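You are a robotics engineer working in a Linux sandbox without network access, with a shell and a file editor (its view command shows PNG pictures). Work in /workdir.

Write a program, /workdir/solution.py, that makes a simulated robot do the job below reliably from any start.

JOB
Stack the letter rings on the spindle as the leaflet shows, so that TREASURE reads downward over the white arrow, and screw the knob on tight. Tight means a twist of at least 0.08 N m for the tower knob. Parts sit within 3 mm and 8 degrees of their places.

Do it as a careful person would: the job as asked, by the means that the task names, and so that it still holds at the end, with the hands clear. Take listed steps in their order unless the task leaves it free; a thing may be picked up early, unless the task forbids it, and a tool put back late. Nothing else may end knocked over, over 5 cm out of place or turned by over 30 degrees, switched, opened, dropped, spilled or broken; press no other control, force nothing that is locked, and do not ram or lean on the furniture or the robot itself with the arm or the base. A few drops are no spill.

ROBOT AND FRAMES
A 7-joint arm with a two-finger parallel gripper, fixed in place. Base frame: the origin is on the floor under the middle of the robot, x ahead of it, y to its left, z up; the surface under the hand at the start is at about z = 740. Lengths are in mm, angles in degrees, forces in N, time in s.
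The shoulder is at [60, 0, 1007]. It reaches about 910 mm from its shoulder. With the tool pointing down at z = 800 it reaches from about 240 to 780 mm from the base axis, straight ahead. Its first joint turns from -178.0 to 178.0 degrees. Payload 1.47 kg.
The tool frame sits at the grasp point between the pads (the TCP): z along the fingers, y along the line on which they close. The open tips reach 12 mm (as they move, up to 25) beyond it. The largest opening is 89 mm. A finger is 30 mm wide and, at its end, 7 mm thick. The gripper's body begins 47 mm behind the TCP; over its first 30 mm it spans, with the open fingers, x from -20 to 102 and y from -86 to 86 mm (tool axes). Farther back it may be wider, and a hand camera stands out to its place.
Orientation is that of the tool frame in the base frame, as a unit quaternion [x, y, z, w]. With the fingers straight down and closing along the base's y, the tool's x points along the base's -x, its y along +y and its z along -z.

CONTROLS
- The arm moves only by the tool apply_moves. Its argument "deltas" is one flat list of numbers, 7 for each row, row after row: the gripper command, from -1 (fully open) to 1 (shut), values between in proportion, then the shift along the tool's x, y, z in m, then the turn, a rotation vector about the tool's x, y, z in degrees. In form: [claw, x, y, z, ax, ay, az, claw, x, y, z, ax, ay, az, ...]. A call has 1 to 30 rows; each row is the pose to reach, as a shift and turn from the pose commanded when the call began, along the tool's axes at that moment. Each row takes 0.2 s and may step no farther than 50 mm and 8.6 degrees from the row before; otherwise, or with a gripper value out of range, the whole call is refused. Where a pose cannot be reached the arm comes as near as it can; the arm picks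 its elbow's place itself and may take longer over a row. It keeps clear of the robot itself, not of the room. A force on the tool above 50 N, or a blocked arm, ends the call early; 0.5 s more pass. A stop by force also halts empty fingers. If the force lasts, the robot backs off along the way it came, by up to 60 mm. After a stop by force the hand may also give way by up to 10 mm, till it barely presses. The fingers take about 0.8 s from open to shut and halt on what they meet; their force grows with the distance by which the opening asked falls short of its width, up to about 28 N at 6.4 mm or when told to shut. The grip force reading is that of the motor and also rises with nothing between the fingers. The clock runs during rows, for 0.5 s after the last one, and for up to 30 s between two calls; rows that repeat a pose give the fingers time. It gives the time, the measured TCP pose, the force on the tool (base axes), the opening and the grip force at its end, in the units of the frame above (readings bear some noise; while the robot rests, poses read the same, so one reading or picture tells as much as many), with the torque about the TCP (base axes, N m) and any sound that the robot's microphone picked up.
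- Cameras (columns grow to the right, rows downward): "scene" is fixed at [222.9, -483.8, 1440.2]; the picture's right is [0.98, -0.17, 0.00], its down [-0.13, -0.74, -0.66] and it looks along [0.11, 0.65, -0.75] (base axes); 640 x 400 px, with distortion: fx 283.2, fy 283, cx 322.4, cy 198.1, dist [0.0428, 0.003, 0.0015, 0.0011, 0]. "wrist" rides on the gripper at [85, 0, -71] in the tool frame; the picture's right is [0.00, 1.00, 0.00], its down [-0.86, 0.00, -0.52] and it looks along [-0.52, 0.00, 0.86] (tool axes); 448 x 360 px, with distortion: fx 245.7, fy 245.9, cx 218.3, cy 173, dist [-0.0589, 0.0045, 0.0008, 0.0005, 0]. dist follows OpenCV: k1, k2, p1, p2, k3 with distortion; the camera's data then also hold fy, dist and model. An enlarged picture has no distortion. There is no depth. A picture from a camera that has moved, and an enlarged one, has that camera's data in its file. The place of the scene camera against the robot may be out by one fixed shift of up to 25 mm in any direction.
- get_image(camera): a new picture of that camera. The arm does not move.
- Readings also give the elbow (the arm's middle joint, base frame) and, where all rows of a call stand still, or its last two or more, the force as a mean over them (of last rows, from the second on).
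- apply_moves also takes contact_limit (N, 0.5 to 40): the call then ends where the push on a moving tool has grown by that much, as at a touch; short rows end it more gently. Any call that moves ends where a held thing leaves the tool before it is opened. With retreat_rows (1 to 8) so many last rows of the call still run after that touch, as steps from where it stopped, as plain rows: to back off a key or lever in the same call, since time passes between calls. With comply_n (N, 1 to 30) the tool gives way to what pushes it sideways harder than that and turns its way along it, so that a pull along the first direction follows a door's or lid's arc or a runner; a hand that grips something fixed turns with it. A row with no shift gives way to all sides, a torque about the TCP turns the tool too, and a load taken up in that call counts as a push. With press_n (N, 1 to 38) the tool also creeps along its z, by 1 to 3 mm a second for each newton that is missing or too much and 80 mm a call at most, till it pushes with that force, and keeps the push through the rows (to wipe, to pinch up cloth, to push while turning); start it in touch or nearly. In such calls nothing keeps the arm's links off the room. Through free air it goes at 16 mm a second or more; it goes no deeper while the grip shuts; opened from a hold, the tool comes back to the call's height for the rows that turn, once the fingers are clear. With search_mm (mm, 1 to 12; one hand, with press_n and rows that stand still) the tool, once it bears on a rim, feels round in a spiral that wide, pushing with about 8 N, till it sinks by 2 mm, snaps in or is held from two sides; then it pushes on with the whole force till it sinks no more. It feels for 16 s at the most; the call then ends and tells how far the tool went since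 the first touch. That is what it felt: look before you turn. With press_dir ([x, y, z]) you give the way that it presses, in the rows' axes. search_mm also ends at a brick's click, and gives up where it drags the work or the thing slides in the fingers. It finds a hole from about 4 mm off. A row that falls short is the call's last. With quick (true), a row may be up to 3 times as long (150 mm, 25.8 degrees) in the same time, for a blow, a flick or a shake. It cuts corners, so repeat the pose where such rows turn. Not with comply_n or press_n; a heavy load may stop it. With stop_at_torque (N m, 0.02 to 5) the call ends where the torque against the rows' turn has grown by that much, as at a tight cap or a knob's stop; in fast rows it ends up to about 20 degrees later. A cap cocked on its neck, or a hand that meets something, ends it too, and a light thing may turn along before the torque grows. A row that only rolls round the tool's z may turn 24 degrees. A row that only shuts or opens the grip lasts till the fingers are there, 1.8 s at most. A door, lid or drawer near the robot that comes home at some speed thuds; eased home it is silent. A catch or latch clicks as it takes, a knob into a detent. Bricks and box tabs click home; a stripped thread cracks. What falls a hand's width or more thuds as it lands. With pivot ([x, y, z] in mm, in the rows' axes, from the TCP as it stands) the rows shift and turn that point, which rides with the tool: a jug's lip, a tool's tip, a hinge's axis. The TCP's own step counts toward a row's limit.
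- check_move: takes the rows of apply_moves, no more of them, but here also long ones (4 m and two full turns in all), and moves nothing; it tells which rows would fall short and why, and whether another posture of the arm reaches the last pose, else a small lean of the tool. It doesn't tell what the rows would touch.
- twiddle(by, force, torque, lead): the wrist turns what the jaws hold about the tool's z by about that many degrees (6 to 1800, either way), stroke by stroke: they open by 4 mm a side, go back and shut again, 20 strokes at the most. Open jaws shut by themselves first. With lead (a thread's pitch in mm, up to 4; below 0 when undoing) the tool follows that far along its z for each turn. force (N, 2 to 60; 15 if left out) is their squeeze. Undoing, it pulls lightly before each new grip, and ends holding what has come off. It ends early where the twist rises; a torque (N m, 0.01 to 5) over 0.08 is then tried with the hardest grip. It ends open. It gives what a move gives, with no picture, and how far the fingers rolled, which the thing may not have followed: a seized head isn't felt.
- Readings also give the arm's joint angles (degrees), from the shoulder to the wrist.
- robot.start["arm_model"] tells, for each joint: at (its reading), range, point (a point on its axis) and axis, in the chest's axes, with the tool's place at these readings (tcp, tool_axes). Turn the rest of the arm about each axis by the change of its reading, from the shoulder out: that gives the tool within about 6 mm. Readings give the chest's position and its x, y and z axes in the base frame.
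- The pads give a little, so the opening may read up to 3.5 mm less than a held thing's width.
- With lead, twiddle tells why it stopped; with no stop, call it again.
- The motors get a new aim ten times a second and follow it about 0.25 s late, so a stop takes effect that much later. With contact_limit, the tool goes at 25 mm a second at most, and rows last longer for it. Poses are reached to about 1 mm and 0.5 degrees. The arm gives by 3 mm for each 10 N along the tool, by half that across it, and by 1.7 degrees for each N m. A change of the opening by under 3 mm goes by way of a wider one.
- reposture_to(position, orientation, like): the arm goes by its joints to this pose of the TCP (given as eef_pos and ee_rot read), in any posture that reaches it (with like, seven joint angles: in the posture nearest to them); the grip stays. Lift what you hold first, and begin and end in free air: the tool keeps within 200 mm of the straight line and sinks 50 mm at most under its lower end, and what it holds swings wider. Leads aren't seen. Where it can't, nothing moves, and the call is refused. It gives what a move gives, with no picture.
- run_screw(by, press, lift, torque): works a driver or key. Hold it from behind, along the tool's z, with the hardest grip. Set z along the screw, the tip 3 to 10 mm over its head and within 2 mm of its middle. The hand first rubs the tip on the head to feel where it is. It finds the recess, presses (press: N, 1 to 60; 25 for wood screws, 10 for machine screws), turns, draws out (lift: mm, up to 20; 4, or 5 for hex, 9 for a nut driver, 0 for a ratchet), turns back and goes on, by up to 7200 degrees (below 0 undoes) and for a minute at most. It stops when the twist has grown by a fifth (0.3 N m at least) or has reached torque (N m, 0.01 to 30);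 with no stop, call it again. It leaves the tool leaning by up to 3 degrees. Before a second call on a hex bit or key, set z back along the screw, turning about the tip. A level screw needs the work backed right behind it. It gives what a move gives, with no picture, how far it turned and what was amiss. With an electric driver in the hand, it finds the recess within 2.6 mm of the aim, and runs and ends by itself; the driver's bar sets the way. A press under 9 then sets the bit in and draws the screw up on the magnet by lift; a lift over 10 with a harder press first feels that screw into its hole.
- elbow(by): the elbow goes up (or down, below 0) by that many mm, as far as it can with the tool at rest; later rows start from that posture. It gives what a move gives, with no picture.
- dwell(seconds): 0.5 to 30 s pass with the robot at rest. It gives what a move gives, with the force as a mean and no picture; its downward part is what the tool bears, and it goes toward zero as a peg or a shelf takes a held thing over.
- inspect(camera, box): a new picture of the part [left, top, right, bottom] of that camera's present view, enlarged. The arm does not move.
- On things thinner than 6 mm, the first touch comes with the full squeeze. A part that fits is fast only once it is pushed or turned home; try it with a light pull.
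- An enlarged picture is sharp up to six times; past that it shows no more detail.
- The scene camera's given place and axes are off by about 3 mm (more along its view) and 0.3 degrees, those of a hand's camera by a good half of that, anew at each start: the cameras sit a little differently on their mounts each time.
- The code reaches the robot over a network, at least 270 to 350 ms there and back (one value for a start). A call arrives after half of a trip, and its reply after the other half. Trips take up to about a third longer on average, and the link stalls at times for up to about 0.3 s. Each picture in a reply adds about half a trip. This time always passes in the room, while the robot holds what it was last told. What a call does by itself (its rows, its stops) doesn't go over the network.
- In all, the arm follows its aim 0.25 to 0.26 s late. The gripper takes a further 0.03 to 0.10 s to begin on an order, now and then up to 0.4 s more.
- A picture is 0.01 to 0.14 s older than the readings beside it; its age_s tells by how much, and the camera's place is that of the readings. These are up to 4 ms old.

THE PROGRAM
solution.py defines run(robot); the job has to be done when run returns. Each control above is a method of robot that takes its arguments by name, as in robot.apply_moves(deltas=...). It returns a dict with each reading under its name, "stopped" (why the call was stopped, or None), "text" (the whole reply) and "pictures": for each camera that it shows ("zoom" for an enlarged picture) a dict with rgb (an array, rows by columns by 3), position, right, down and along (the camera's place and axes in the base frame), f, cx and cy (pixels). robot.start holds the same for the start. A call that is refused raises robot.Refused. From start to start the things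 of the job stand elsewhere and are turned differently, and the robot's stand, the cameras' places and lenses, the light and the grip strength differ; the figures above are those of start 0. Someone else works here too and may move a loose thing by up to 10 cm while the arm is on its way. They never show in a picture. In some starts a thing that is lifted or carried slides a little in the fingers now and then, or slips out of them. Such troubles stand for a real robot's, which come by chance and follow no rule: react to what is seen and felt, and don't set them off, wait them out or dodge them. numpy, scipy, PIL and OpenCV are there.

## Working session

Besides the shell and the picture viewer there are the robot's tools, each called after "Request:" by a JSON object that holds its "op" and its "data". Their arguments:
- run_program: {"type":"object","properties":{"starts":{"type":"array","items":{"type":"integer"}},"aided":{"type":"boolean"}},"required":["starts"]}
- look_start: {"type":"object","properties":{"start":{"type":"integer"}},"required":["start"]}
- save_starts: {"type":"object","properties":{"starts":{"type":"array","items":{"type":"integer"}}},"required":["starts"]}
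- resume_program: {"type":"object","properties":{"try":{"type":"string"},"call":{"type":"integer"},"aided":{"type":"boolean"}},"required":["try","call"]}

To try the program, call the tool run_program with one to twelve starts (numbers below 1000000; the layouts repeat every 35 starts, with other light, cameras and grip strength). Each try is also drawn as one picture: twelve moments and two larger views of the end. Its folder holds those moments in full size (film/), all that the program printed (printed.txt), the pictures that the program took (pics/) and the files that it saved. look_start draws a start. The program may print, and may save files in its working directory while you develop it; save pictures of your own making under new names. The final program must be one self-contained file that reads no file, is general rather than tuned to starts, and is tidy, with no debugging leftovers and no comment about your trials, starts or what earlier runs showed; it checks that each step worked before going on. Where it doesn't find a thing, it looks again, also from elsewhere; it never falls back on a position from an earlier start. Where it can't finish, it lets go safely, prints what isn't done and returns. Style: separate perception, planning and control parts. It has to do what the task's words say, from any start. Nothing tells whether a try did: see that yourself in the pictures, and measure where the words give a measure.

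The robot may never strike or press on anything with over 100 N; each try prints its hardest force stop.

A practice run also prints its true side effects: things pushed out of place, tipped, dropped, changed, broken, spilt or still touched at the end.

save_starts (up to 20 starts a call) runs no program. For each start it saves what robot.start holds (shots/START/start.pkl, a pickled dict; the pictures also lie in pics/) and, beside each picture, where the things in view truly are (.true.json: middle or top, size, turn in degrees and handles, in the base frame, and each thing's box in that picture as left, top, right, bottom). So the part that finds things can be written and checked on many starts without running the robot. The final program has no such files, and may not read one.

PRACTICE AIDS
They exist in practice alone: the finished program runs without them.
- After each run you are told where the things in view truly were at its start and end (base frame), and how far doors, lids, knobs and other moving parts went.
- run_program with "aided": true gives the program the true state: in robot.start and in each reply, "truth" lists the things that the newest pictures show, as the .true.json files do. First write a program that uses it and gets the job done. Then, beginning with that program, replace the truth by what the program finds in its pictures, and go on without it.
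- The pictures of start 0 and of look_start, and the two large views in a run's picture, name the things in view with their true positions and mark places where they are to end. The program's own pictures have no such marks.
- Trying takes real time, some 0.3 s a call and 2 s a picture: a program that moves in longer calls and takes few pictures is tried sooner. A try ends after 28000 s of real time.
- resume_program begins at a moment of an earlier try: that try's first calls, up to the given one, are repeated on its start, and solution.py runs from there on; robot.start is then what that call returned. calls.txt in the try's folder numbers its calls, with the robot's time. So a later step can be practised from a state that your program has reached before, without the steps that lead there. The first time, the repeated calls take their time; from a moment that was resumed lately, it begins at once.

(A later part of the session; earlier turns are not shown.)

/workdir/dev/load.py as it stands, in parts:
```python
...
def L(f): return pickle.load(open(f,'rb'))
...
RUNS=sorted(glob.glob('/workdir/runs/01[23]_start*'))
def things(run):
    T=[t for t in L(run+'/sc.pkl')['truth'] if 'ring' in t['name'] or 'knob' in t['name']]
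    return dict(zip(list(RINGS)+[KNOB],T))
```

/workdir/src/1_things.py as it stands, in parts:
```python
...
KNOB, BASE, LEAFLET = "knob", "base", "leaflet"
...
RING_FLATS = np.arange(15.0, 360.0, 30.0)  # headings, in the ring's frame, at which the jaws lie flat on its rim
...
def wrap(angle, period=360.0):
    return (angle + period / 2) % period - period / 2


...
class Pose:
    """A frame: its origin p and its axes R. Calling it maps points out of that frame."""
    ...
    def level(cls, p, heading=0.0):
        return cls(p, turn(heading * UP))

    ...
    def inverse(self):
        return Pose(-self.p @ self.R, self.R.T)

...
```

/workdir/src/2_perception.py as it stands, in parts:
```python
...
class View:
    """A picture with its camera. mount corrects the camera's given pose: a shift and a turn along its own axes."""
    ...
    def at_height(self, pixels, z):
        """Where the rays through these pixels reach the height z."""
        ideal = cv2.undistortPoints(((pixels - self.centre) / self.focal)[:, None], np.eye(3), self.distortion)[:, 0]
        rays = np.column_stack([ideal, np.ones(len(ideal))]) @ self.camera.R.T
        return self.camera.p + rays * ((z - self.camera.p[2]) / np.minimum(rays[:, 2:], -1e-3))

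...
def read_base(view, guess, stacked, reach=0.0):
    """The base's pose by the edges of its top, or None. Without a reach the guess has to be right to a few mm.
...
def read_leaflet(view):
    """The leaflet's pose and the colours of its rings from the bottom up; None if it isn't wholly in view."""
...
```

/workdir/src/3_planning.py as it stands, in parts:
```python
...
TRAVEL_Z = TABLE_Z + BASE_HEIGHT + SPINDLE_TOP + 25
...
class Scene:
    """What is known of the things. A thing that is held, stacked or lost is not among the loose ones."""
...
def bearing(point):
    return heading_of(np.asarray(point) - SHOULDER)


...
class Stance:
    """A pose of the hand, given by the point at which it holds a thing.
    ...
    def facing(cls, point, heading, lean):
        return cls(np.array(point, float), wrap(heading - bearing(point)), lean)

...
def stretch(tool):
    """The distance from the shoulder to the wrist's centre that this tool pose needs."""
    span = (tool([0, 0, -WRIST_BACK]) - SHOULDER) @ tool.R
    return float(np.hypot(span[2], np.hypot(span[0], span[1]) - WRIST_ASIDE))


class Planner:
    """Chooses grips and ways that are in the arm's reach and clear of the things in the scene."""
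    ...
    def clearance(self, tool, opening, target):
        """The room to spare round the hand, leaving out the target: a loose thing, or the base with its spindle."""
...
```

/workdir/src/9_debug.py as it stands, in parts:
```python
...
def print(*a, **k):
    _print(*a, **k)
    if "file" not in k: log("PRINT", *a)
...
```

```bash
cd /workdir && cat src/5_job.py
```

```text
# =====================================================================================================================
# The job
# =====================================================================================================================

TRIES = 10
HEADING_TOLERANCE = 2.5
STROKE_SWIVEL = 140.0
TIGHT = 0.15  # well over the 0.08 N m that counts as tight


class Job:
    def __init__(self, robot):
        self.robot = robot
        self.arm, self.eye = Arm(robot), Eye(robot)
        self.scene = Scene()
        self.planner = Planner(self.scene)
        self.middle = None
        self.held = None  # the name of the thing in the hand, and the stance in which it was taken
        self.last_seen = {}
        self.done = []

    def run(self):
        try:
            self.persist("look over the table", self.survey)
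            self.persist("calibrate the hand's camera", self.calibrate)
            self.persist("measure the base", self.measure_base)
            for name in self.scene.order:
                self.persist(f"stack the {name} ring", self.stack_ring, name)
                self.done.append(name)
            self.persist("screw the knob on", self.screw_knob_on)
            self.done.append(KNOB)
        except Unfinished as trouble:
            missing = [name for name in [*(self.scene.order or RINGS), KNOB] if name not in self.done]
            print(f"Not finished: could not {trouble}. Not in place: {', '.join(missing)}.")
        else:
            print(f"Done: {WORD} stands over the arrow and the knob is tight.")
        self.withdraw()

    def persist(self, what, step, *arguments):
        """Repeat a step till it reports that its aim is reached."""
        for _ in range(TRIES):
            try:
                if step(*arguments):
                    return
            except (Setback, self.robot.Refused) as trouble:
                print(f"Setback while trying to {what}: {trouble}")
                self.recover()
        raise Unfinished(what)

    # ---- Getting about -----------------------------------------------------------------------------------------------

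    def rise(self):
        stance = self.arm.stance
        if stance.point[2] < TRAVEL_Z - 3:
            self.arm.move(stance.at_height(TRAVEL_Z), step=25)

    def travel(self, goal):
        self.rise()
        corners = self.planner.route(self.arm.stance, goal)
        if corners is None:
            raise Setback("there is no free way for the hand")
        self.arm.move(*corners)

    def recover(self):
        """Put back what the hand still holds, and get it up and clear."""
        for action in (self.put_back, self.let_go, self.rise):
            try:
                action()
            except (Setback, self.robot.Refused) as trouble:
                print(f"Setback while clearing the hand: {trouble}")

    def withdraw(self):
        try:
            self.rise()
            self.travel(Stance(round_shoulder(420, bearing(self.arm.stance.point), TRAVEL_Z + 100)))
        except (Setback, self.robot.Refused) as trouble:
            print(f"The hand stays where it is: {trouble}")

    # ---- Looking -----------------------------------------------------------------------------------------------------

    def survey(self):
        scene_view = View(self.robot.get_image(camera="scene")["pictures"]["scene"])
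        middle = middle_of_work(scene_view)
        self.middle = self.arm.stance.point if middle is None else middle
        self.search([LEAFLET, BASE, *RINGS, KNOB])
        return True

    def search(self, names, near=None):
        """Look for these things from one stance after another, till all of them are found."""
        stances = self.planner.survey_views(self.middle)
        if near is not None:
            stances = [s.at_height(TRAVEL_Z + 90) for s in self.planner.views_of(near)[:1]] + stances
        if not self.held:
            self.arm.width = WIDE_OPEN
        for stance in stances:
            if self.planner.route(self.arm.stance, stance) is None:
                continue
            self.travel(stance)
            self.look_for([name for name in names if not self.scene.has(name)])
            if all(map(self.scene.has, names)):
                return
        raise Setback("not found: " + ", ".join(name for name in names if not self.scene.has(name)))

    def look_for(self, names):
        """Enter into the scene those of the named things that show from where the hand is."""
        scene, view = self.scene, self.eye.view()
        if LEAFLET in names:
            scene.leaflet, scene.order = read_leaflet(view) or (None, [])
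        places = likely_places(view, [name for name in names if name != LEAFLET])
        for score, name, point in sorted(((score, name, point) for name in places for score, point in places[name]),
                                         key=lambda place: -place[0]):
            taken = any(level_distance(point, pose.p) < 20 for pose in scene.loose.values())
            hidden = scene.leaflet is not None and behind_leaflet(scene.leaflet, view.camera.p, point)
            if scene.has(name) or score < 0.66 or taken or hidden:
                continue
            if name == BASE:
                guess = Pose.level([*point[:2], TABLE_Z + BASE_HEIGHT], self.last_seen.get(BASE, Pose(point)).heading)
                scene.base, _ = read_base(self.eye.close_up(view, guess.p, 110), guess, scene.stacked, reach=24)
            else:
                height = KNOB_HEIGHT if name == KNOB else RING_HEIGHT
                self.read_loose(view, name, Pose([*point[:2], TABLE_Z + height / 2]), reach=16)

    def read_loose(self, view, name, guess, reach=10, freedom=LYING, spin=180):
        """Measure a ring or the knob near the guess, and enter it into the scene or strike it out."""
        close = self.eye.close_up(view, guess.p, RING_RADIUS + reach + 4)
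        pose = read_knob(close, guess, reach) if name == KNOB else read_ring(close, name, guess, freedom, reach, spin)
        self.scene.loose.pop(name, None)
        if pose is not None:
            self.scene.loose[name] = self.last_seen[name] = pose
        return pose

    def calibrate(self):
        """Find how the camera really sits on the hand, by looking at one ring from several sides."""
        self.find_again(*RINGS)
        name = min(RINGS, key=lambda n: abs(level_distance(self.scene.loose[n].p, SHOULDER) - 480)
                   - 100 * len(self.planner.calibration_views(self.scene.loose[n].p)))
        ring, sightings = self.scene.loose[name], []
        for stance in self.planner.calibration_views(ring.p):
            self.travel(stance)
            close = self.eye.close_up(self.eye.view(), ring.p, 38)
            pose = read_ring(close, name, ring, spin=9)
            if pose is not None:
                sightings.append((close, pose))
        result = calibrate_mount(name, sightings) if len(sightings) >= 4 else None
        if result is None:
            del self.scene.loose[name]
            raise Setback(f"the views of the {name} ring don't agree")
        self.eye.mount, self.scene.loose[name] = result
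        return True

    def find_again(self, *names):
        """Search for those of the named things whose places aren't known."""
        lost = [name for name in names if not self.scene.has(name)]
        if lost:
            self.search(lost, self.last_seen[lost[0]].p if lost[0] in self.last_seen else None)

    def track_base(self, view):
        """Measure the base again from where the hand is. Tells whether its arrow showed."""
        scene, known = self.scene, self.scene.base
        close = self.eye.close_up(view, known.p, 90)
        scene.base, arrow = read_base(close, known, scene.stacked + 1, reach=16)
        self.last_seen[BASE] = scene.base or known
        return arrow

    def measure_base(self):
        """Look straight down on the base, to know where its spindle stands and where its arrow points."""
        self.find_again(BASE)
        for stance in self.planner.views_of(self.scene.base.p)[:3]:
            self.travel(stance.at_height(TRAVEL_Z + 30))
            if self.track_base(self.eye.view()):
                return True
            if self.scene.base is None:
                break
        return False

    # ---- Taking and setting down -------------------------------------------------------------------------------------

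    def choose(self, moves):
        """The first of these (grip, release) pairs that has a free way and that the arm's joints allow."""
        self.rise()
        for grip, release in moves[:40]:
            above, over = grip.at_height(TRAVEL_Z), release.at_height(TRAVEL_Z)
            there, on = self.planner.route(self.arm.stance, above), self.planner.route(above, over)
            if there and on and self.arm.can_reach([*there, grip, above, *on, release]):
                return grip, release
        raise Setback("no grip is in reach")

    def take(self, name, grip):
        """Come down on a thing, watching it on the way, and grip it. False if it isn't as planned any more."""
        arm, planned = self.arm, self.scene.loose[name]
        threaded = self.scene.on_spindle(planned)
        arm.width = open_width(name)
        self.travel(grip.at_height(TRAVEL_Z))
        for height in (0.7,) if threaded else (32.0, 0.0):
            thing = self.read_loose(self.eye.view(), name, planned, freedom=LOOSE if threaded else LYING, spin=30)
            if thing is None:
                raise Setback(f"the {name} is not where it was")
            twist = 0.0 if name == KNOB else wrap(thing.heading - planned.heading)
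            if level_distance(thing.p, planned.p) > 6 or abs(twist) > 5:
                self.rise()
                return False
            stance = Stance.facing([*thing.p[:2], planned.p[2] + height], grip.heading + twist, grip.lean)
            arm.move(stance.at_height(arm.stance.point[2]))
            if arm.feel_to(stance, 5) and arm.stance.point[2] > stance.point[2] + 2.5:
                self.planner.tried.append(grip)
                self.scene.loose.clear()
                raise Setback("the hand touched something on its way down")
        del self.scene.loose[name]
        arm.grip(0.0)
        self.held = (name, stance)
        if not self.holds():
            self.planner.tried.append(grip)
            raise Setback(f"the fingers closed to {arm.opening:.0f} mm")
        return True

    def holds(self):
        width = 2 * (KNOB_RADIUS if self.held[0] == KNOB else RING_RADIUS)
        return width - 5 < self.arm.opening < width + 2

    def let_go(self):
        if self.arm.width == 0:
            self.arm.grip(open_width(self.held[0]) if self.held else WIDE_OPEN)
        self.held = None

    def set_down(self, stance):
        self.travel(stance.at_height(TRAVEL_Z))
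        self.arm.feel_to(stance, 5)
        self.last_seen[self.held[0]] = Pose(stance.point)
        self.let_go()

    def put_back(self):
        if self.held and self.holds() and self.arm.stance.point[2] > self.held[1].point[2] + 3:
            self.set_down(self.held[1])

    def carry_to_spindle(self, release):
        """Bring what is held over the spindle, measuring the base on the way."""
        scene = self.scene
        for _ in range(3):
            self.find_again(BASE)
            expected = scene.base
            release = Stance(scene.base.p, release.swivel, release.lean)
            self.travel(self.planner.base_view(release))
            self.track_base(self.eye.view())
            if scene.base is not None and level_distance(scene.base.p, expected.p) < 12:
                self.travel(Stance(scene.base.p, release.swivel, release.lean).at_height(TRAVEL_Z))
                return
        raise Setback("the base can't be measured")

    # ---- Rings -------------------------------------------------------------------------------------------------------

    def stack_ring(self, name):
        """One move of a ring toward its seat. True once it is seen to lie there, turned the right way."""
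        scene = self.scene
        if not scene.has(BASE) or not scene.has(name):
            self.persist("measure the base", self.measure_base)
            self.look_at_stack(name)
        self.find_again(name, *[other for other in [*RINGS, KNOB] if other not in self.done and other != name])
        if not self.is_seated(name):
            ring = scene.loose[name]
            grip, release = self.choose(self.planner.ring_moves(name))
            short = wrap(scene.seat(name).heading - ring.heading - release.heading + grip.heading)
            if not self.take(name, grip):
                return False
            if scene.on_spindle(ring):
                self.turn_on_spindle(name, release)
            else:
                scene.free_places.append(ring.p)
                self.thread_on(name, release, short)
            self.let_go()
            self.rise()
            self.look_at_stack(name)
        if not self.is_seated(name):
            return False
        del scene.loose[name]
        scene.stacked += 1
        return True

    def is_seated(self, name):
        ring = self.scene.loose.get(name)
        if ring is None or self.scene.base is None:
            return False
        seat = self.scene.seat(name)
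        return (self.scene.on_spindle(ring) and abs(ring.p[2] - seat.p[2]) < 3
                and abs(wrap(ring.heading - seat.heading)) < HEADING_TOLERANCE)

    def look_at_stack(self, name):
        """From over the spindle, measure the base and see whether and how this ring lies on it."""
        view = self.eye.view()
        self.track_base(view)
        if self.scene.base is None:
            return
        seat = self.scene.seat(name)
        ring = self.read_loose(view, name, seat, reach=6, freedom=LOOSE)
        if ring is not None and abs(ring.p[2] - seat.p[2]) < 3:
            self.scene.loose[name] = Pose.level([*ring.p[:2], seat.p[2]], ring.heading)

    def ring_in_hand(self, name):
        """The held ring's pose as the camera sees it."""
        guess = Pose(self.arm.stance.point)
        ring = read_ring(self.eye.close_up(self.eye.view(), guess.p, 38), name, guess, LOOSE, reach=12)
        if ring is None:
            raise Setback("the ring doesn't show in the hand")
        return ring if ring.tilt > 4 else Pose.level(ring.p, ring.heading)

    def thread_on(self, name, release, short):
        """Lower the held ring over the spindle to its seat, leaving it this many degrees short of its turn."""
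        arm = self.arm
        for _ in range(3):
            self.carry_to_spindle(release)
            seat = self.scene.seat(name).moved(0, -short * UP)
            from_ring = self.ring_in_hand(name).inverse() * arm.tool
            goal = Stance.of(seat * from_ring, release.swivel)
            arm.settle_at(goal.at_height(TRAVEL_Z))
            if self.lower_ring(goal, seat):
                return
            self.rise()
        raise Setback("the ring doesn't go over the spindle")

    def lower_ring(self, goal, seat):
        """Lower the hand to the goal, with its fingertips above the ring below. True if the ring is on the shaft."""
        arm = self.arm
        fingertips = goal.tool(hand_points(2 * RING_RADIUS))[:, 2].min()
        lowest = goal.point[2] + max(0.0, seat.p[2] - RING_HEIGHT / 2 + 0.8 - fingertips)
        for _ in range(5):
            before = arm.stance.point[2]
            if not arm.feel_to(goal.at_height(lowest), 9) or arm.stance.point[2] < lowest + 2:
                return True
            if arm.stance.point[2] > before - 2:
                break
        return seat.p[2] + arm.stance.point[2] - goal.point[2] < self.scene.base.p[2] + SHAFT_TOP - RING_HEIGHT

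    def turn_on_spindle(self, name, release):
        """Turn the held ring round the spindle, just clear of the ring below, and seat it."""
        arm, taken = self.arm, self.arm.stance
        goal = Stance.facing([*taken.point[:2], release.point[2] + 0.7], release.heading, release.lean)
        arm.move(taken.at_height(taken.point[2] + 2.5), step=5)
        arm.move(goal.at_height(taken.point[2] + 2.5), angle_step=4)
        self.lower_ring(goal, self.scene.seat(name))

    # ---- Knob --------------------------------------------------------------------------------------------------------

    def screw_knob_on(self):
        """One move of the knob: to a handier place, or onto the thread. True once it is tight."""
        self.find_again(BASE, KNOB)
        grip, release = self.choose(self.planner.knob_moves())
        if not self.take(KNOB, grip):
            return False
        if grip.lean:
            self.set_down(release)
            self.rise()
            self.read_loose(self.eye.view(), KNOB, Pose(release.point))
            return False
        self.carry_to_spindle(release)
        self.set_on_thread()
        self.run_down()
        self.tighten()
        self.let_go()
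        return True

    def set_on_thread(self):
        """Lower the held knob onto the spindle's end, with the wrist wound back for a full stroke."""
        arm, end = self.arm, self.scene.base([0, 0, SPINDLE_TOP + KNOB_HEIGHT / 2])
        arm.settle_at(Stance(end, STROKE_SWIVEL).at_height(TRAVEL_Z - 8))
        stance = Stance.of(arm.tool, STROKE_SWIVEL)
        sides = stance.heading + np.r_[-50:51:4, 130:231:4]
        knob = read_knob(self.eye.close_up(self.eye.view(), stance.point, 30), Pose(stance.point), 8, sides)
        if knob is None or level_distance(knob.p, stance.point) > 1.8:
            raise Setback("the knob has moved in the fingers")
        if not arm.feel_to(arm.stance.at_height(end[2] - 7), 3):
            raise Setback("the knob didn't meet the thread")

    def run_down(self):
        """Screw the knob down stroke by stroke, more slowly near the end, till the torque rises."""
        arm, turned = self.arm, 0.0
        while turned < 3200:
            angle, stopped = arm.roll(arm.swivel + STROKE_SWIVEL, 22 if turned < 1600 else 10, THREAD_LEAD,
                                      stop_at_torque=0.1 if turned < 1600 else 0.07)
            turned += angle
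            if stopped and "torque" not in stopped:
                raise Setback(stopped)
            if stopped and arm.wrench(3)[1] > 0.03:
                return
            if not stopped:
                self.grip_anew()
        raise Setback("the knob turns without getting tight")

    def grip_anew(self):
        arm = self.arm
        arm.grip(42.0)
        arm.roll(arm.swivel - STROKE_SWIVEL, 22)
        arm.grip(0.0)
        if not self.holds():
            raise Setback("the knob is not on the spindle")

    def tighten(self):
        """Turn in small steps till the torque is reached, pressing down so that the loose base doesn't turn along."""
        arm = self.arm
        if arm.swivel < 60 - STROKE_SWIVEL:
            self.grip_anew()
        arm.move(arm.stance.at_height(arm.stance.point[2] - 2.5))
        for _ in range(12):
            torque = arm.wrench(5)[1]
            if torque >= TIGHT:
                return
            arm.roll(np.clip((TIGHT + 0.02 - torque) / 0.008, 3, 10), 1.5)
        raise Setback("the knob doesn't get tight")


def run(robot):
    Job(robot).run()
```

```bash
cd /workdir && cat src/2_perception.py
```

```text
# =====================================================================================================================
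# Perception
# =====================================================================================================================

NO_CORRECTION = np.zeros(6)


class View:
    """A picture with its camera. mount corrects the camera's given pose: a shift and a turn along its own axes."""

    def __init__(self, picture, mount=NO_CORRECTION):
        self.picture = picture
        self.rgb = np.asarray(picture["rgb"], np.float32)
        axes = np.column_stack([picture["right"], picture["down"], picture["along"]])
        self.camera = Pose(picture["position"], axes) * Pose(mount[:3], turn(mount[3:]))
        self.focal = np.array([picture["f"], picture.get("fy") or picture["f"]])
        self.centre = np.array([picture["cx"], picture["cy"]])
        self.distortion = np.zeros(5) if picture.get("dist") is None else np.asarray(picture["dist"], float)
        self.size = np.array(self.rgb.shape[1::-1])

    def grey(self):
        return self.rgb.mean(axis=2)

    def shade(self):
        """The logarithm of each pixel's colour against that of the table, which fills most of a picture."""
        logs = np.log(self.rgb + 12)
        bright = self.grey >= 0.6 * np.percentile(self.grey, 90)
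        return logs - np.median(logs[bright], axis=0)

    def tint(self):
        return self.shade - self.shade.mean(axis=2, keepdims=True)

    def project(self, points):
        local = self.camera.inverse()(points)
        depth = np.maximum(local[..., 2], 1e-3)
        x, y = np.clip(local[..., 0] / depth, -2, 2), np.clip(local[..., 1] / depth, -2, 2)
        k1, k2, p1, p2, k3 = self.distortion
        r2 = x * x + y * y
        gain = 1 + r2 * (k1 + r2 * (k2 + r2 * k3))
        bent = [x * gain + 2 * p1 * x * y + p2 * (r2 + 2 * x * x), y * gain + 2 * p2 * x * y + p1 * (r2 + 2 * y * y)]
        return np.stack(bent, axis=-1) * self.focal + self.centre

    def at_height(self, pixels, z):
        """Where the rays through these pixels reach the height z."""
        ideal = cv2.undistortPoints(((pixels - self.centre) / self.focal)[:, None], np.eye(3), self.distortion)[:, 0]
        rays = np.column_stack([ideal, np.ones(len(ideal))]) @ self.camera.R.T
        return self.camera.p + rays * ((z - self.camera.p[2]) / np.minimum(rays[:, 2:], -1e-3))

    def shows(self, points, border=0):
        pixels = self.project(points)
        return np.all((pixels >= border) & (pixels <= self.size - 1 - border), axis=-1)

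    def sample(self, image, points):
        """The values of an image of this view at a two-dimensional array of points."""
        pixels = self.project(points).astype(np.float32)
        return cv2.remap(image, pixels[..., 0], pixels[..., 1], cv2.INTER_LINEAR, borderMode=cv2.BORDER_REPLICATE)

    def box_round(self, point, radius):
        """The part of the picture to enlarge for a ball round this point."""
        depth = max(self.camera.inverse()(point)[2], radius)
        half = self.size / 2 * np.clip(radius * self.focal[0] / depth / (self.size[1] / 2), 1 / 6, 1)
        middle = np.clip(self.project(point), half, self.size - half)
        return [int(round(v)) for v in (*(middle - half), *(middle + half))]


def grid(half_x, half_y, step):
    """A level grid of points round the origin; rows run along y and columns along x."""
    nx, ny = int(round(half_x / step)), int(round(half_y / step))
    x, y = np.meshgrid(np.arange(-nx, nx + 1) * step, np.arange(-ny, ny + 1) * step)
    return np.stack([x, y, np.zeros_like(x)], axis=-1)


def hue_of(rgb):
    logs = np.log(np.array(rgb, float) + 12)
    return (logs - logs.mean()) / np.linalg.norm(logs - logs.mean())


# ---- Where things may lie --------------------------------------------------------------------------------------------

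MAP_STEP = 2.5


def band_mean(image, inner, outer):
    """For each cell of a table map, the mean over the cells that lie between these distances from it."""
    distance = np.linalg.norm(grid(outer, outer, MAP_STEP), axis=-1)
    kernel = ((distance >= inner) & (distance <= outer)).astype(np.float32)
    return cv2.filter2D(image, -1, kernel / kernel.sum())


def likely_places(view, names):
    """For each named thing, the points of the table that look like it, as (score, point) with the best first."""
    points = grid(650, 1000, MAP_STEP) + [350, 0, TABLE_Z + RING_HEIGHT]
    seen = view.shows(points, border=3)
    tint, dark = view.sample(view.tint, points), -view.sample(view.shade, points).mean(axis=2)
    colourful = np.linalg.norm(tint, axis=2)
    unlike_table = np.minimum(colourful / 0.2 + np.maximum(dark - 0.3, 0) / 0.4, 1)

    def coloured_as(rgb, spread):
        along = tint @ hue_of(rgb).astype(np.float32)
        return np.minimum(colourful / 0.14, 1) * (along > colourful * np.cos(np.radians(spread)))

    found = {}
    for name in names:
        if name == KNOB:
            black = np.clip((dark - 0.25) / 0.3, 0, 1) * (colourful < 0.2)
            score = band_mean(black, 0, 13) - band_mean(unlike_table, 24, 32)
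        elif name == BASE:
            brown = coloured_as(BASE_RGB, 35) * (dark > 0.1)
            score = band_mean(brown, 26, 52) - band_mean(brown, 80, 100)
        else:
            score = band_mean(coloured_as(RINGS[name][0], 32), 8, 22) - band_mean(unlike_table, 31, 39)
        score = np.where(seen, score, 0)
        peaks = (score > 0.3) & (score == maximum_filter(score, 41 if name == BASE else 17))
        found[name] = sorted(zip(score[peaks], points[peaks]), key=lambda place: -place[0])[:3]
    return found


def middle_of_work(view):
    """Roughly the middle of the scattered rings, or None."""
    best = [places[0][1] for places in likely_places(view, RINGS).values() if places]
    return np.median(best, axis=0) if len(best) >= 3 else None


# ---- Rings -----------------------------------------------------------------------------------------------------------

FACE_STEP, CELL_STEP = 2 / 3, 0.2
LETTER_FRAMES = [Pose.level(toward(k * LETTER_PITCH) * LETTER_RADIUS + UP * RING_HEIGHT / 2, k * LETTER_PITCH)
                 * Pose([0, 0, 0], [[0, 1, 0], [1, 0, 0], [0, 0, -1]]) for k in range(11)]
LETTER_POINTS = np.array([frame.p for frame in LETTER_FRAMES])

# How far a fit may leave its first guess: x, y, z, and the turns about these axes.
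LYING = np.array([20, 20, 0.01, 0.01, 0.01, 20])
LOOSE = np.array([20, 20, 20, 10, 10, 20])


def ink(letter, points, softness):
    """How much of a letter's print lies at these points of its own frame, from 0 to 1."""
    xy = points[..., :2]
    distance = np.full(xy.shape[:-1], np.inf)
    for stroke in FONT[letter].split(";"):
        corners = np.array(stroke.split(), float).reshape(-1, 2) / 10
        for a, b in zip(corners, corners[1:]):
            along = np.clip((xy - a) @ (b - a) / ((b - a) @ (b - a)), 0, 1)
            distance = np.minimum(distance, np.linalg.norm(xy - a - along[..., None] * (b - a), axis=-1))
    inside = np.minimum(0.66 - distance, 3.36 - np.abs(xy[..., 1]))
    return np.clip(inside / softness + 0.5, 0, 1).astype(np.float32)


@functools.cache
def letter_template(letter):
    return ink(letter, grid(4.6 if letter == "W" else 3.8, 4.2, CELL_STEP), 0.5)


@functools.cache
def face_template(name):
    """The print on a ring's face, with a mean of zero over the lettered band, and the mask of that band."""
    _, letters, lightness = RINGS[name]
    points = grid(22, 22, FACE_STEP)
    face = sum(ink(letter, frame.inverse()(points), 1.2) for letter, frame in zip(letters, LETTER_FRAMES))
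    band = (np.abs(np.linalg.norm(points, axis=-1) - LETTER_RADIUS) < 4).astype(np.float32)
    face = lightness * band * (face - face[band > 0].mean())
    return face / np.linalg.norm(face), band


def match_face(view, name, guess, reach, spin):
    """The pose within reach (mm) and spin (degrees) of the guess at which the ring's print fits best."""
    face, band = face_template(name)
    points = grid(22 + reach, 22 + reach, FACE_STEP) + UP * RING_HEIGHT / 2
    patch = view.sample(view.grey, guess(points))
    patch = cv2.GaussianBlur(patch, (0, 0), 0.6) - cv2.GaussianBlur(patch, (0, 0), 3)
    patch /= np.sqrt(cv2.GaussianBlur(patch * patch, (0, 0), 4) + 9)
    energy = np.sqrt(np.maximum(cv2.matchTemplate(patch * patch, band, cv2.TM_CCORR), 1))
    half = len(face) // 2
    matches = []
    for angle in np.arange(-spin, spin + 1, 3.0):
        turned = cv2.warpAffine(face, cv2.getRotationMatrix2D((half, half), -angle, 1), face.shape)
        _, score, _, (column, row) = cv2.minMaxLoc(cv2.matchTemplate(patch, turned, cv2.TM_CCORR) / energy)
        matches.append((score, angle, column, row))
    _, angle, column, row = max(matches)
    return guess * Pose.level(points[row + half, column + half] * [1, 1, 0], angle)


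def summit(scores):
    """The best score of a square table, and its offset in cells from the table's middle, finer than a cell."""
    _, best, _, (column, row) = cv2.minMaxLoc(scores)
    if not (0 < row < len(scores) - 1 and 0 < column < len(scores) - 1):
        return 0.0, np.zeros(2)
    sides = np.array([scores[row, [column - 1, column + 1]], scores[[row - 1, row + 1], column]])
    fraction = (sides[:, 1] - sides[:, 0]) / (2 * (2 * best - sides.sum(axis=1)) + 1e-9)
    return best, np.array([column, row]) + fraction - len(scores) // 2


def find_letters(view, name, pose):
    """The letters that show close to where this pose puts them: their points on the ring and their pixels."""
    _, letters, lightness = RINGS[name]
    points, pixels = [], []
    for letter, frame in zip(letters, LETTER_FRAMES):
        template = letter_template(letter)
        half = np.array(template.shape[::-1]) // 2 * CELL_STEP + 1.6
        cell = view.sample(view.grey, (pose * frame)(grid(*half, CELL_STEP)))
        score, offset = summit(lightness * cv2.matchTemplate(cell, template, cv2.TM_CCOEFF_NORMED))
        if score > 0.7:
            points.append(frame.p)
            pixels.append(view.project((pose * frame)([*offset * CELL_STEP, 0])))
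    return np.array(points), np.array(pixels)


def read_ring(view, name, guess, freedom=LYING, reach=10.0, spin=180.0):
    """The pose of the named ring near the guess, by its letters; None if they aren't seen there."""
    first = pose = match_face(view, name, guess, reach, spin)
    for _ in range(3):
        points, pixels = find_letters(view, name, pose)
        if len(points) < 4:
            return None

        def misfit(change):
            errors = view.project(first.moved(change[:3], change[3:])(points)) - pixels
            return np.r_[errors.ravel() / 0.3, change / freedom]

        change = least_squares(misfit, np.zeros(6), loss="soft_l1").x
        pose = first.moved(change[:3], change[3:])
    return pose if len(points) >= 7 else None


def calibrate_mount(name, sightings):
    """The hand camera's correction and the ring's pose, from (view, pose) sightings of one ring from several sides.

    None if the sightings don't agree."""
    first = sightings[0][1]
    letters = [(view.picture, *find_letters(view, name, pose)) for view, pose in sightings]
    expected = np.array([2.5, 2.5, 2.5, 0.2, 0.2, 0.2, 20, 20, 1, 20])

    def ring(values):
        return first.moved(values[6:9], values[9] * UP)

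    def errors(values):
        return np.concatenate([(View(picture, values[:6]).project(ring(values)(points)) - pixels).ravel()
                               for picture, points, pixels in letters])

    values = least_squares(lambda v: np.r_[errors(v) / 1.0, v / expected], np.zeros(10)).x
    return (values[:6], ring(values)) if np.sqrt(np.mean(errors(values) ** 2)) < 1.2 else None


# ---- Knob and base ---------------------------------------------------------------------------------------------------

def fit_outline(view, pose, outline, reaches, turns):
    """Slide a level pose, and turn it if it turns, till its outline lies on edges that are darker inside.

    outline(pose) gives points and their outward directions. Also tells which points found their edge."""
    image = np.log(view.grey + 12)
    for reach in reaches:
        points, outward = outline(pose)
        offsets = np.arange(-reach - 1.5, reach + 1.51, 0.1)
        lines = view.sample(image, points[:, None] + outward[:, None] * offsets[:, None])
        slopes = gaussian_filter1d(lines, 4, axis=1, order=1)[:, 15:-15] * 10
        found = offsets[15:-15][slopes.argmax(axis=1)]
        clear = (slopes.max(axis=1) > 0.08) & view.shows(points, border=2)
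        lever = np.radians(np.cross(points - pose.p, outward)[:, 2]) * turns
        effect = np.column_stack([outward[:, :2], lever])
        change = np.zeros(3)
        for loss in ("soft_l1", "cauchy"):
            change = least_squares(lambda c: np.r_[(effect @ c - found)[clear], 0.02 * c], change,
                                   loss=loss, f_scale=0.3).x
        pose = pose.moved([*change[:2], 0], change[2] * UP)
    return pose, clear & (np.abs(effect @ change - found) < 0.7)


def read_knob(view, guess, reach=8.0, headings=np.arange(0.0, 360.0, 5.0)):
    """The pose of an upright knob near the guess and at its height, by its outline on these sides; or None."""
    outward = toward(headings)

    def outline(pose):
        rim = pose.p + outward * KNOB_RADIUS
        faces_camera = np.sum((view.camera.p - rim) * outward, axis=1) > 0
        return rim + np.where(faces_camera, -0.5, 0.5)[:, None] * UP * KNOB_HEIGHT, outward

    pose, fits = fit_outline(view, Pose.level(guess.p), outline, (reach, 3, 1.5), turns=False)
    top = view.sample(view.rgb, pose.p + grid(9, 9, 1.0) + UP * KNOB_HEIGHT / 2)
    logs = np.log(np.median(top, axis=(0, 1)) + 12)
    return pose if fits.mean() > 0.6 and np.ptp(logs) < 0.4 else None


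def arrow_contrast(view, pose, stacked):
    """How much brighter than the wood beside it the place of the base's arrow is; zero behind the tower."""
    along = np.arange(39.0, 49.0)
    eye = pose.inverse()(view.camera.p)
    sight = np.linspace([along.mean(), 0, 0], eye, 100)
    radius = np.select([sight[:, 2] < stacked * RING_HEIGHT, sight[:, 2] < SPINDLE_TOP], [RING_RADIUS, SPINDLE_RADIUS + 3])
    if np.any(np.hypot(sight[:, 0], sight[:, 1]) < radius):
        return 0.0
    points = np.stack(np.broadcast_arrays(along, np.array([[-11], [-1.5], [1.5], [11]]), 0), axis=-1)
    logs = np.log(view.sample(view.rgb, pose(points)).min(axis=2) + 12)
    return float(np.median(logs[1:3].max(axis=0) - logs[[0, 3]].max(axis=0)))


def match_square(view, guess, reach):
    """The pose within reach of the guess at which a square of the base's size best covers something brown."""
    step = 2.0
    points = grid(76 + reach, 76 + reach, step)
    logs = np.log(view.sample(view.rgb, guess(points)) + 12)
    brown = logs @ hue_of(BASE_RGB).astype(np.float32)
    brown = np.clip((brown - np.percentile(brown, 30)) / 0.15, 0, 1).astype(np.float32)
    cells = grid(76, 76, step)
    half = len(cells) // 2
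    matches = []
    for angle in np.arange(-45.0, 45.0, 3.0):
        extent = np.abs(cells @ turn(angle * UP)).max(axis=-1)
        kernel = np.where(extent < BASE_HALF, extent > 30, -1.0 * (extent < BASE_HALF + 16)).astype(np.float32)
        _, score, _, (column, row) = cv2.minMaxLoc(cv2.matchTemplate(brown, kernel, cv2.TM_CCORR))
        matches.append((score, angle, column, row))
    _, angle, column, row = max(matches)
    return guess * Pose.level(points[row + half, column + half], angle)


def read_base(view, guess, stacked, reach=0.0):
    """The base's pose by the edges of its top, or None. Without a reach the guess has to be right to a few mm.

    Where the arrow is hidden, the heading is the one nearest to the guess. Also tells whether the arrow showed."""
    pose = match_square(view, guess, reach) if reach else guess
    outward = np.repeat(toward(np.arange(4) * 90.0), 24, axis=0)
    rim = outward * BASE_HALF + np.cross(UP, outward) * np.tile(np.linspace(-48, 48, 24), 4)[:, None] - UP
    stands_out = outward @ pose.inverse()(view.camera.p) < BASE_HALF

    def outline(pose):
        return pose(rim[stands_out]), outward[stands_out] @ pose.R.T

    pose, fits = fit_outline(view, pose, outline, (7, 3, 1.5), turns=True)
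    if np.min(np.abs(outward[stands_out][fits, :2]).sum(axis=0)) < 12:
        return None, False
    choices = [pose * Pose.level([0, 0, 0], quarter * 90) for quarter in range(4)]
    contrasts = [arrow_contrast(view, choice, stacked) for choice in choices]
    if contrasts[0] < 0.3 and max(contrasts) > 0.45:
        return choices[int(np.argmax(contrasts))], True
    return pose, contrasts[0] >= 0.3


# ---- Leaflet ---------------------------------------------------------------------------------------------------------

def on_leaflet(places):
    right, up = np.array(places, float).T
    return np.column_stack([LEAFLET_SLOPE * up, -right, up])


def behind_leaflet(leaflet, eye, point):
    """Whether the line of sight to this point ends on the leaflet or well beyond its edge."""
    back, side, up = leaflet.inverse()(np.linspace(point, eye, 60)).T
    return back[0] > 80 or bool(np.any((back > LEAFLET_SLOPE * up) & (np.abs(side) < LEAFLET_HALF)
                                       & (up < LEAFLET_HEIGHT)))


def read_leaflet(view):
    """The leaflet's pose and the colours of its rings from the bottom up; None if it isn't wholly in view."""
    rows = [up for _, up in LEAFLET_BARS]
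    printed = on_leaflet([(right, up) for right in (-143, -124, -88, -69) for up in rows]
                         + [(right, 24) for right in (-184, -160, -135, -80, -55, -32)]
                         + [(right, up) for right in (85, 160) for up in (18, 40, 64, 87)])
    blank = on_leaflet([(right, up) for right in (-160, -52, 10) for up in rows]
                       + [(right, 3) for right in (-170, -110, -50, 90, 150)] + [(-140, 224), (-72, 224)]
                       + [(right, up) for right in (67, 178) for up in (20, 52, 85)] + [(90, 104), (155, 104)])
    points = np.vstack([printed, blank])
    weights = np.r_[np.full(len(printed), 1 / len(printed)), np.full(len(blank), -1 / len(blank))]
    colourful = np.minimum(np.linalg.norm(view.tint, axis=2) / 0.25, 1)
    smooth = cv2.GaussianBlur(colourful, (0, 0), 1.5)

    def scores(origins, heading):
        placed = origins[:, None] + points @ turn(heading * UP).T
        return (view.sample(smooth, placed) * view.shows(placed)) @ weights

    anchor = on_leaflet([(-124, rows[2])])[0]
    pixels = np.argwhere(smooth[::3, ::3] > 0.9)[:, ::-1] * 3.0
    if not len(pixels):
        return None
    anchors = view.at_height(pixels, TABLE_Z + anchor[2])
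    trials = []
    for heading in heading_of(view.camera.R[:, 2]) + np.arange(-80, 81, 4):
        origins = anchors - turn(heading * UP) @ anchor
        values = scores(origins, heading)
        trials.append((values.max(), *origins[values.argmax(), :2], heading))
    first = np.array(max(trials)[1:])
    fit = minimize(lambda v: -scores(np.array([[v[0], v[1], TABLE_Z]]), v[2])[0], first, method="Nelder-Mead",
                   options={"initial_simplex": first + np.vstack([np.zeros(3), np.diag([5, 5, 2])])})
    pose = Pose.level([*fit.x[:2], TABLE_Z], fit.x[2])
    bars = np.array([pose(on_leaflet([(right + side, up) for side in (-36, -28, -20, 20, 28, 36)]))
                     for right, up in LEAFLET_BARS])
    if -fit.fun < 0.65 or not view.shows(bars, border=2).all():
        return None
    tints = np.median(view.sample(view.tint, bars), axis=1)
    likeness = tints / np.linalg.norm(tints, axis=1, keepdims=True) @ np.array([hue_of(r[0]) for r in RINGS.values()]).T
    slots, colours = linear_sum_assignment(-likeness)
    return (pose, [list(RINGS)[c] for c in colours]) if likeness[slots, colours].min() > 0.85 else None
```

```bash
cd /workdir && cat dev/t_plan.py dev/load.py && ls shots/0 shots/0/pics && python -c "
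import json,glob
f=glob.glob('shots/9/pics/*scene*.true.json')[0]
d=json.load(open(f))
for t in (d if isinstance(d,list) else d.get('things',d)): print(t)
" | cut -c1-260; ls runs
```

```text
exec(open('dev/load.py').read())
for run in RUNS:
    T=things(run); sc=Scene(); pl=Planner(sc)
    sc.loose={n:Pose.level(np.array(t['centre'])+[0,0,.5*(n!=KNOB)],t['yaw']-90) for n,t in T.items()}
    sc.base,_=read_base(View(L(f'{run}/b0.pkl')),Pose([*L(f'{run}/b0.pkl')['state']['eef_pos'][:2],765]),0,30)
    r=read_leaflet(View(L(f'{run}/v1.pkl')))
    if r is None: continue
    sc.leaflet,sc.order=r; out=[]; t0=time.time()
    print(run,len(pl.survey_views(sc.base.p)),[round(stretch(s.tool)) for s in pl.survey_views(sc.base.p)])
    for n in sc.order:
        M=pl.ring_moves(n); g,r=M[0]; short=wrap(sc.seat(n).heading-sc.loose[n].heading-r.heading+g.heading)
        out.append(f'{n[:3]} l{g.lean:.0f} {g.swivel:.0f}>{r.swivel:.0f}'+(f' SHORT{short:.0f}' if abs(short)>1 else '')+('' if pl.route(g.at_height(TRAVEL_Z),pl.base_view(r)) else ' NOROUTE'))
        sc.free_places.append(sc.loose.pop(n).p); sc.stacked+=1
    g,r=pl.knob_moves()[0]
    print('  ',' | '.join(out),'| knob',g.lean,round(g.swivel),r.point,round(time.time()-t0,1))
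import glob,pickle,json,time,sys,warnings
exec(compile(''.join(open(f).read() for f in sorted(glob.glob('/workdir/src/[1-5]_*.py'))),'src','exec'))
def L(f): return pickle.load(open(f,'rb'))
np.set_printoptions(precision=2,suppress=True,linewidth=200)
RUNS=sorted(glob.glob('/workdir/runs/01[23]_start*'))
def things(run):
    T=[t for t in L(run+'/sc.pkl')['truth'] if 'ring' in t['name'] or 'knob' in t['name']]
    return dict(zip(list(RINGS)+[KNOB],T))
shots/0:
pics
start.pkl

shots/0/pics:
000_scene.json
000_scene.png
000_scene.true.json
000_wrist.json
000_wrist.png
000_wrist.true.json
{'name': 'letter ring', 'centre': [708.0, 260.0, 746.0], 'size': [48.0, 48.0, 13.0], 'yaw': 168.0, 'tilt': 0, 'foot_top_z': [740.0, 753.0], 'box': [298, 216, 312, 233]}
{'name': 'letter ring', 'centre': [684.0, 444.0, 746.0], 'size': [48.0, 48.0, 13.0], 'yaw': -33.0, 'tilt': 0, 'foot_top_z': [740.0, 753.0], 'box': [229, 250, 252, 270]}
{'name': 'letter ring', 'centre': [588.0, 155.0, 746.0], 'size': [48.0, 48.0, 13.0], 'yaw': -56.0, 'tilt': 0, 'foot_top_z': [740.0, 753.0], 'box': [358, 230, 378, 248]}
{'name': 'letter ring', 'centre': [629.0, 604.0, 746.0], 'size': [48.0, 48.0, 13.0], 'yaw': 137.0, 'tilt': 0, 'foot_top_z': [740.0, 753.0], 'box': [150, 302, 181, 330]}
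{'name': 'letter ring', 'centre': [490.0, 398.0, 746.0], 'size': [48.0, 48.0, 13.0], 'yaw': -133.0, 'tilt': 0, 'foot_top_z': [740.0, 753.0], 'box': [283, 309, 309, 338]}
{'name': 'letter ring', 'centre': [395.0, 144.0, 746.0], 'size': [48.0, 48.0, 13.0], 'yaw': 60.0, 'tilt': 0, 'foot_top_z': [740.0, 753.0], 'box': [419, 288, 446, 314]}
{'name': 'letter ring', 'centre': [490.0, 85.0, 746.0], 'size': [48.0, 48.0, 13.0], 'yaw': -150.0, 'tilt': 0, 'foot_top_z': [740.0, 753.0], 'box': [407, 246, 430, 265]}
{'name': 'letter ring', 'centre': [715.0, 342.0, 746.0], 'size': [48.0, 48.0, 13.0], 'yaw': -67.0, 'tilt': 0, 'foot_top_z': [740.0, 753.0], 'box': [267, 225, 286, 243]}
{'name': 'tower knob', 'centre': [578.0, -3.0, 749.0], 'size': [30.0, 30.0, 18.0], 'yaw': -167.0, 'tilt': 0, 'foot_top_z': [740.0, 758.0], 'box': [412, 212, 425, 225]}
{'name': 'type block', 'centre': [480.0, -149.0, 756.0], 'size': [19.0, 23.0, 32.0], 'yaw': -86.0, 'tilt': 0, 'foot_top_z': [740.0, 771.0], 'box': [482, 213, 497, 228]}
{'name': 'type block', 'centre': [536.0, -149.0, 756.0], 'size': [19.0, 23.0, 32.0], 'yaw': -90.0, 'tilt': 0, 'foot_top_z': [740.0, 771.0], 'box': [464, 201, 478, 215]}
{'name': 'code tower base', 'centre': [595.0, 300.0, 811.0], 'size': [106.0, 106.0, 142.0], 'yaw': -90.0, 'tilt': 0, 'foot_top_z': [740.0, 882.0], 'box': [283, 217, 347, 290]}
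003_start15
004_start0
005_start0
006_start0
007_start0
008_start0
009_start0
010_start0
012_start12
013_start1
013_start15
013_start17
013_start19
013_start26
013_start30
013_start8
013_start9
```

```bash
cd /workdir && cat > dev/t_rel.py <<'E'
exec(open('dev/load.py').read())
for run in RUNS:
    s=int(run.split('start')[1])
    d=json.load(open(f'shots/{s}/pics/000_scene.true.json'))
    d=d if isinstance(d,list) else d['things']
    b=[t for t in d if 'base' in t['name']]
    r=read_leaflet(View(L(f'{run}/v1.pkl'))) or read_leaflet(View(L(f'{run}/v0.pkl')))
    if not b or r is None: print(s,'none',len(b)); continue
    B=Pose.level([*b[0]['centre'][:2],765],b[0]['yaw']-90)
    rel=B.inverse()*r[0]
    print(s,B.p,wrap(B.heading),bearing(B.p),'leaflet',r[0].p,r[0].heading,'rel',rel.p,rel.heading)
for s in range(35):
    d=json.load(open(f'shots/{s}/pics/000_scene.true.json'))
    d=d if isinstance(d,list) else d['things']
    print(s,len(d),[ (t['centre'][:2],t['yaw']) for t in d if 'base' in t['name']],end='; ')
E
python dev/t_rel.py
```

```text
12 [ 595. -100.  765.] -180.0 -10.587321318237134 leaflet [ 778.89 -150.68  740.  ] 3.0759520284709922 rel [-183.89   50.68  -25.  ] -176.924047971529
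1 none 0
15 none 0
17 none 0
19 [595. 300. 765.] -180.0 29.28142706105902 leaflet [776.71 344.48 740.  ] 1.0693903082762581 rel [-181.71  -44.48  -25.  ] -178.93060969172376
26 none 1
30 [595. 200. 765.] -180.0 20.497340548001826 leaflet [761.56 236.54 740.  ] -1.9134730335140548 rel [-166.56  -36.54  -25.  ] 178.08652696648593
8 none 0
9 [595. 300. 765.] -180.0 29.28142706105902 leaflet [785.95 272.34 740.  ] -0.8894685862556163 rel [-190.95   27.66  -25.  ] 179.11053141374438
0 10 [([595.0, 200.0], -90.0)]; 1 16 []; 2 10 [([595.0, -200.0], -90.0)]; 3 10 [([595.0, 100.0], -90.0)]; 4 10 [([595.0, 250.0], -90.0)]; 5 10 [([595.0, -100.0], -90.0)]; 6 15 [([645.0, -150.0], -90.0)]; 7 16 []; 8 12 []; 9 12 [([595.0, 300.0], -90.0)]; 10 16 []; 11 10 [([595.0, -200.0], -90.0)]; 12 11 [([595.0, -100.0], -90.0)]; 13 9 []; 14 14 []; 15 9 []; 16 14 []; 17 9 []; 18 10 [([595.0, 300.0], -90.0)]; 19 15 [([595.0, 300.0], -90.0)]; 20 10 [([595.0, 300.0], -90.0)]; 21 16 []; 22 16 [([595.0, 200.0], -90.0)]; 23 9 []; 24 16 []; 25 9 []; 26 10 [([645.0, 300.0], -90.0)]; 27 10 [([595.0, 200.0], -90.0)]; 28 10 [([595.0, 100.0], -90.0)]; 29 10 [([595.0, 100.0], -90.0)]; 30 10 [([595.0, 200.0], -90.0)]; 31 16 []; 32 10 [([645.0, 200.0], -90.0)]; 33 12 [([595.0, 200.0], -90.0)]; 34 10 [([595.0, 300.0], -90.0)]; 
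```

```bash
cd /workdir && python -c "
import json,collections
for s in range(35):
    for c in ('scene',):
        d=json.load(open(f'shots/{s}/pics/000_{c}.true.json'))
        d=d if isinstance(d,list) else d['things']
        print(s,dict(collections.Counter(t['name'] for t in d)))
" | sed "s/'letter ring'/R/; s/'tower knob'/K/" | cut -c1-200
python - <<'E'
exec(open('/workdir/dev/load.py').read())
for run in RUNS:
    b=L(f'{run}/b0.pkl')
    p,_=read_base(View(b),Pose([*b['state']['eef_pos'][:2],765]),0,30)
    print(run[-7:],p.p,p.heading,[(t['name'],t['centre']) for t in b['truth'] if 'base' in t['name']], [(t['name'],t['centre'],t['yaw']) for t in L(run+'/sc.pkl')['truth'] if 'ring' not in t['name']])
E
```

```text
0 {R: 8, K: 1, 'code tower base': 1}
1 {R: 8, K: 1, 'type block': 7}
2 {R: 8, K: 1, 'code tower base': 1}
3 {R: 8, K: 1, 'code tower base': 1}
4 {R: 8, K: 1, 'code tower base': 1}
5 {R: 8, K: 1, 'code tower base': 1}
6 {R: 8, K: 1, 'type block': 5, 'code tower base': 1}
7 {R: 8, K: 1, 'type block': 7}
8 {R: 8, K: 1, 'type block': 3}
9 {R: 8, K: 1, 'type block': 2, 'code tower base': 1}
10 {R: 8, K: 1, 'type block': 7}
11 {R: 8, K: 1, 'code tower base': 1}
12 {R: 8, K: 1, 'code tower base': 1, 'leaflet': 1}
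13 {R: 8, K: 1}
14 {R: 8, K: 1, 'type block': 5}
15 {R: 8, K: 1}
16 {R: 8, K: 1, 'type block': 5}
17 {R: 8, K: 1}
18 {R: 8, K: 1, 'code tower base': 1}
19 {R: 8, K: 1, 'type block': 5, 'code tower base': 1}
20 {R: 8, K: 1, 'code tower base': 1}
21 {R: 8, K: 1, 'type block': 7}
22 {R: 8, K: 1, 'code tower base': 1, 'type block': 6}
23 {R: 8, K: 1}
24 {R: 8, K: 1, 'type block': 7}
25 {R: 8, K: 1}
26 {R: 8, K: 1, 'code tower base': 1}
27 {R: 8, K: 1, 'code tower base': 1}
28 {R: 8, K: 1, 'code tower base': 1}
29 {R: 8, K: 1, 'code tower base': 1}
30 {R: 8, K: 1, 'code tower base': 1}
31 {R: 8, K: 1, 'type block': 7}
32 {R: 8, K: 1, 'code tower base': 1}
33 {R: 8, K: 1, 'type block': 2, 'code tower base': 1}
34 {R: 8, K: 1, 'code tower base': 1}
start12 [595.38 -97.63 765.  ] 179.90354528421074 [('code tower base', [595.0, -100.0, 811.0])] [('tower knob', [749.0, 125.0, 749.0], 70.0), ('code tower base', [595.0, -100.0, 811.0], -90.0), ('leaflet', [872.0, -151.0, 873.0], -87.0)]
_start1 [647.81 -51.44 765.  ] 179.96776694889127 [('code tower base', [645.0, -50.0, 811.0])] [('tower knob', [442.0, 17.0, 749.0], 62.0), ('type block', [530.0, -499.0, 756.0], -86.0), ('type block', [586.0, -499.0, 756.0], -90.0), ('type block', [530.0, -552.0, 756.0], -86.0), ('type block', [642.0, -499.0, 756.0], -88.0), ('type block', [586.0, -552.0, 756.0], -89.0), ('type block', [530.0, -605.0, 756.0], -93.0), ('type block', [642.0, -552.0, 756.0], -98.0)]
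start15 [349.01 631.83 765.  ] -135.16015667115707 [('code tower base', [350.0, 633.0, 811.0])] [('tower knob', [444.0, 511.0, 749.0], 99.0)]
start17 [ 593.06 -199.56  765.  ] -179.91804383578096 [('code tower base', [595.0, -200.0, 811.0])] [('tower knob', [481.0, -432.0, 749.0], -4.0)]
start19 [594.12 300.62 765.  ] 179.97681821144812 [('code tower base', [595.0, 300.0, 811.0])] [('tower knob', [602.0, 106.0, 749.0], 135.0), ('type block', [480.0, -149.0, 756.0], -86.0), ('code tower base', [595.0, 300.0, 811.0], -90.0), ('type block', [536.0, -149.0, 756.0], -90.0), ('type block', [480.0, -202.0, 756.0], -86.0), ('type block', [592.0, -149.0, 756.0], -88.0), ('type block', [536.0, -202.0, 756.0], -89.0)]
start26 [645.59 302.26 765.  ] -179.81527693636792 [('code tower base', [645.0, 300.0, 811.0])] [('tower knob', [721.0, 2.0, 749.0], 140.0), ('code tower base', [645.0, 300.0, 811.0], -90.0)]
start30 [593.68 202.92 765.  ] 179.93106742590376 [('code tower base', [595.0, 200.0, 811.0])] [('tower knob', [485.0, 80.0, 749.0], 139.0), ('code tower base', [595.0, 200.0, 811.0], -90.0)]
_start8 [646.36 -50.2  765.  ] 179.96211355774759 [('code tower base', [645.0, -50.0, 811.0])] [('tower knob', [536.0, -31.0, 749.0], -111.0), ('type block', [530.0, -499.0, 756.0], -86.0), ('type block', [530.0, -552.0, 756.0], -86.0), ('type block', [586.0, -499.0, 756.0], -90.0)]
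_start9 [595.87 301.44 765.  ] 179.98323333257923 [('code tower base', [595.0, 300.0, 811.0])] [('tower knob', [578.0, -3.0, 749.0], -167.0), ('type block', [480.0, -149.0, 756.0], -86.0), ('type block', [536.0, -149.0, 756.0], -90.0), ('code tower base', [595.0, 300.0, 811.0], -90.0)]
```

```bash
cd /workdir && cat > dev/t_p9.py <<'E'
exec(open('dev/load.py').read())
run=[r for r in RUNS if r.endswith('start9')][0]
T=things(run); sc=Scene(); pl=Planner(sc)
sc.loose={n:Pose.level(np.array(t['centre'])+[0,0,.5*(n!=KNOB)],t['yaw']-90) for n,t in T.items()}
sc.base=Pose.level([595,300,765],180)
sc.leaflet,sc.order=read_leaflet(View(L(f'{run}/v1.pkl')))
n='purple'; th=sc.loose[n]
for lean in (0,20,30,40):
    print('lean',lean)
    for h in th.heading+RING_FLATS:
        g=Stance.facing(th.p,h,lean)
        zs=np.linspace(g.point[2],TRAVEL_Z,12)
        print(f'  sw {g.swivel:.0f} str {max(stretch(g.at_height(z).tool) for z in zs):.0f} room {min(pl.clearance(g.at_height(z).tool,64,n) for z in zs):.0f}',end=';')
    print()
E
python dev/t_p9.py
```

```text
lean 0
  sw 71 str 644 room 4;  sw 101 str 644 room 5;  sw 131 str 644 room -3;  sw 161 str 644 room 9;  sw -169 str 644 room 12;  sw -139 str 644 room 4;  sw -109 str 644 room 4;  sw -79 str 644 room 5;  sw -49 str 644 room 6;  sw -19 str 644 room 4;  sw 11 str 644 room 11;  sw 41 str 644 room 4;
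lean 20
  sw 71 str 617 room 1;  sw 101 str 663 room 2;  sw 131 str 704 room 12;  sw 161 str 730 room 6;  sw -169 str 733 room 11;  sw -139 str 713 room -1;  sw -109 str 675 room 4;  sw -79 str 629 room 3;  sw -49 str 587 room 2;  sw -19 str 560 room -1;  sw 11 str 557 room 12;  sw 41 str 578 room 3;
lean 30
  sw 71 str 606 room -1;  sw 101 str 674 room -2;  sw 131 str 734 room -11;  sw 161 str 771 room -10;  sw -169 str 775 room -8;  sw -139 str 746 room -3;  sw -109 str 691 room 3;  sw -79 str 623 room 0;  sw -49 str 561 room -8;  sw -19 str 523 room -11;  sw 11 str 518 room 2;  sw 41 str 548 room 1;
lean 40
  sw 71 str 597 room -3;  sw 101 str 685 room -10;  sw 131 str 762 room -56;  sw 161 str 810 room -57;  sw -169 str 816 room -52;  sw -139 str 778 room -6;  sw -109 str 707 room 1;  sw -79 str 620 room -1;  sw -49 str 539 room -13;  sw -19 str 494 room -10;  sw 11 str 489 room -4;  sw 41 str 523 room 1;
```

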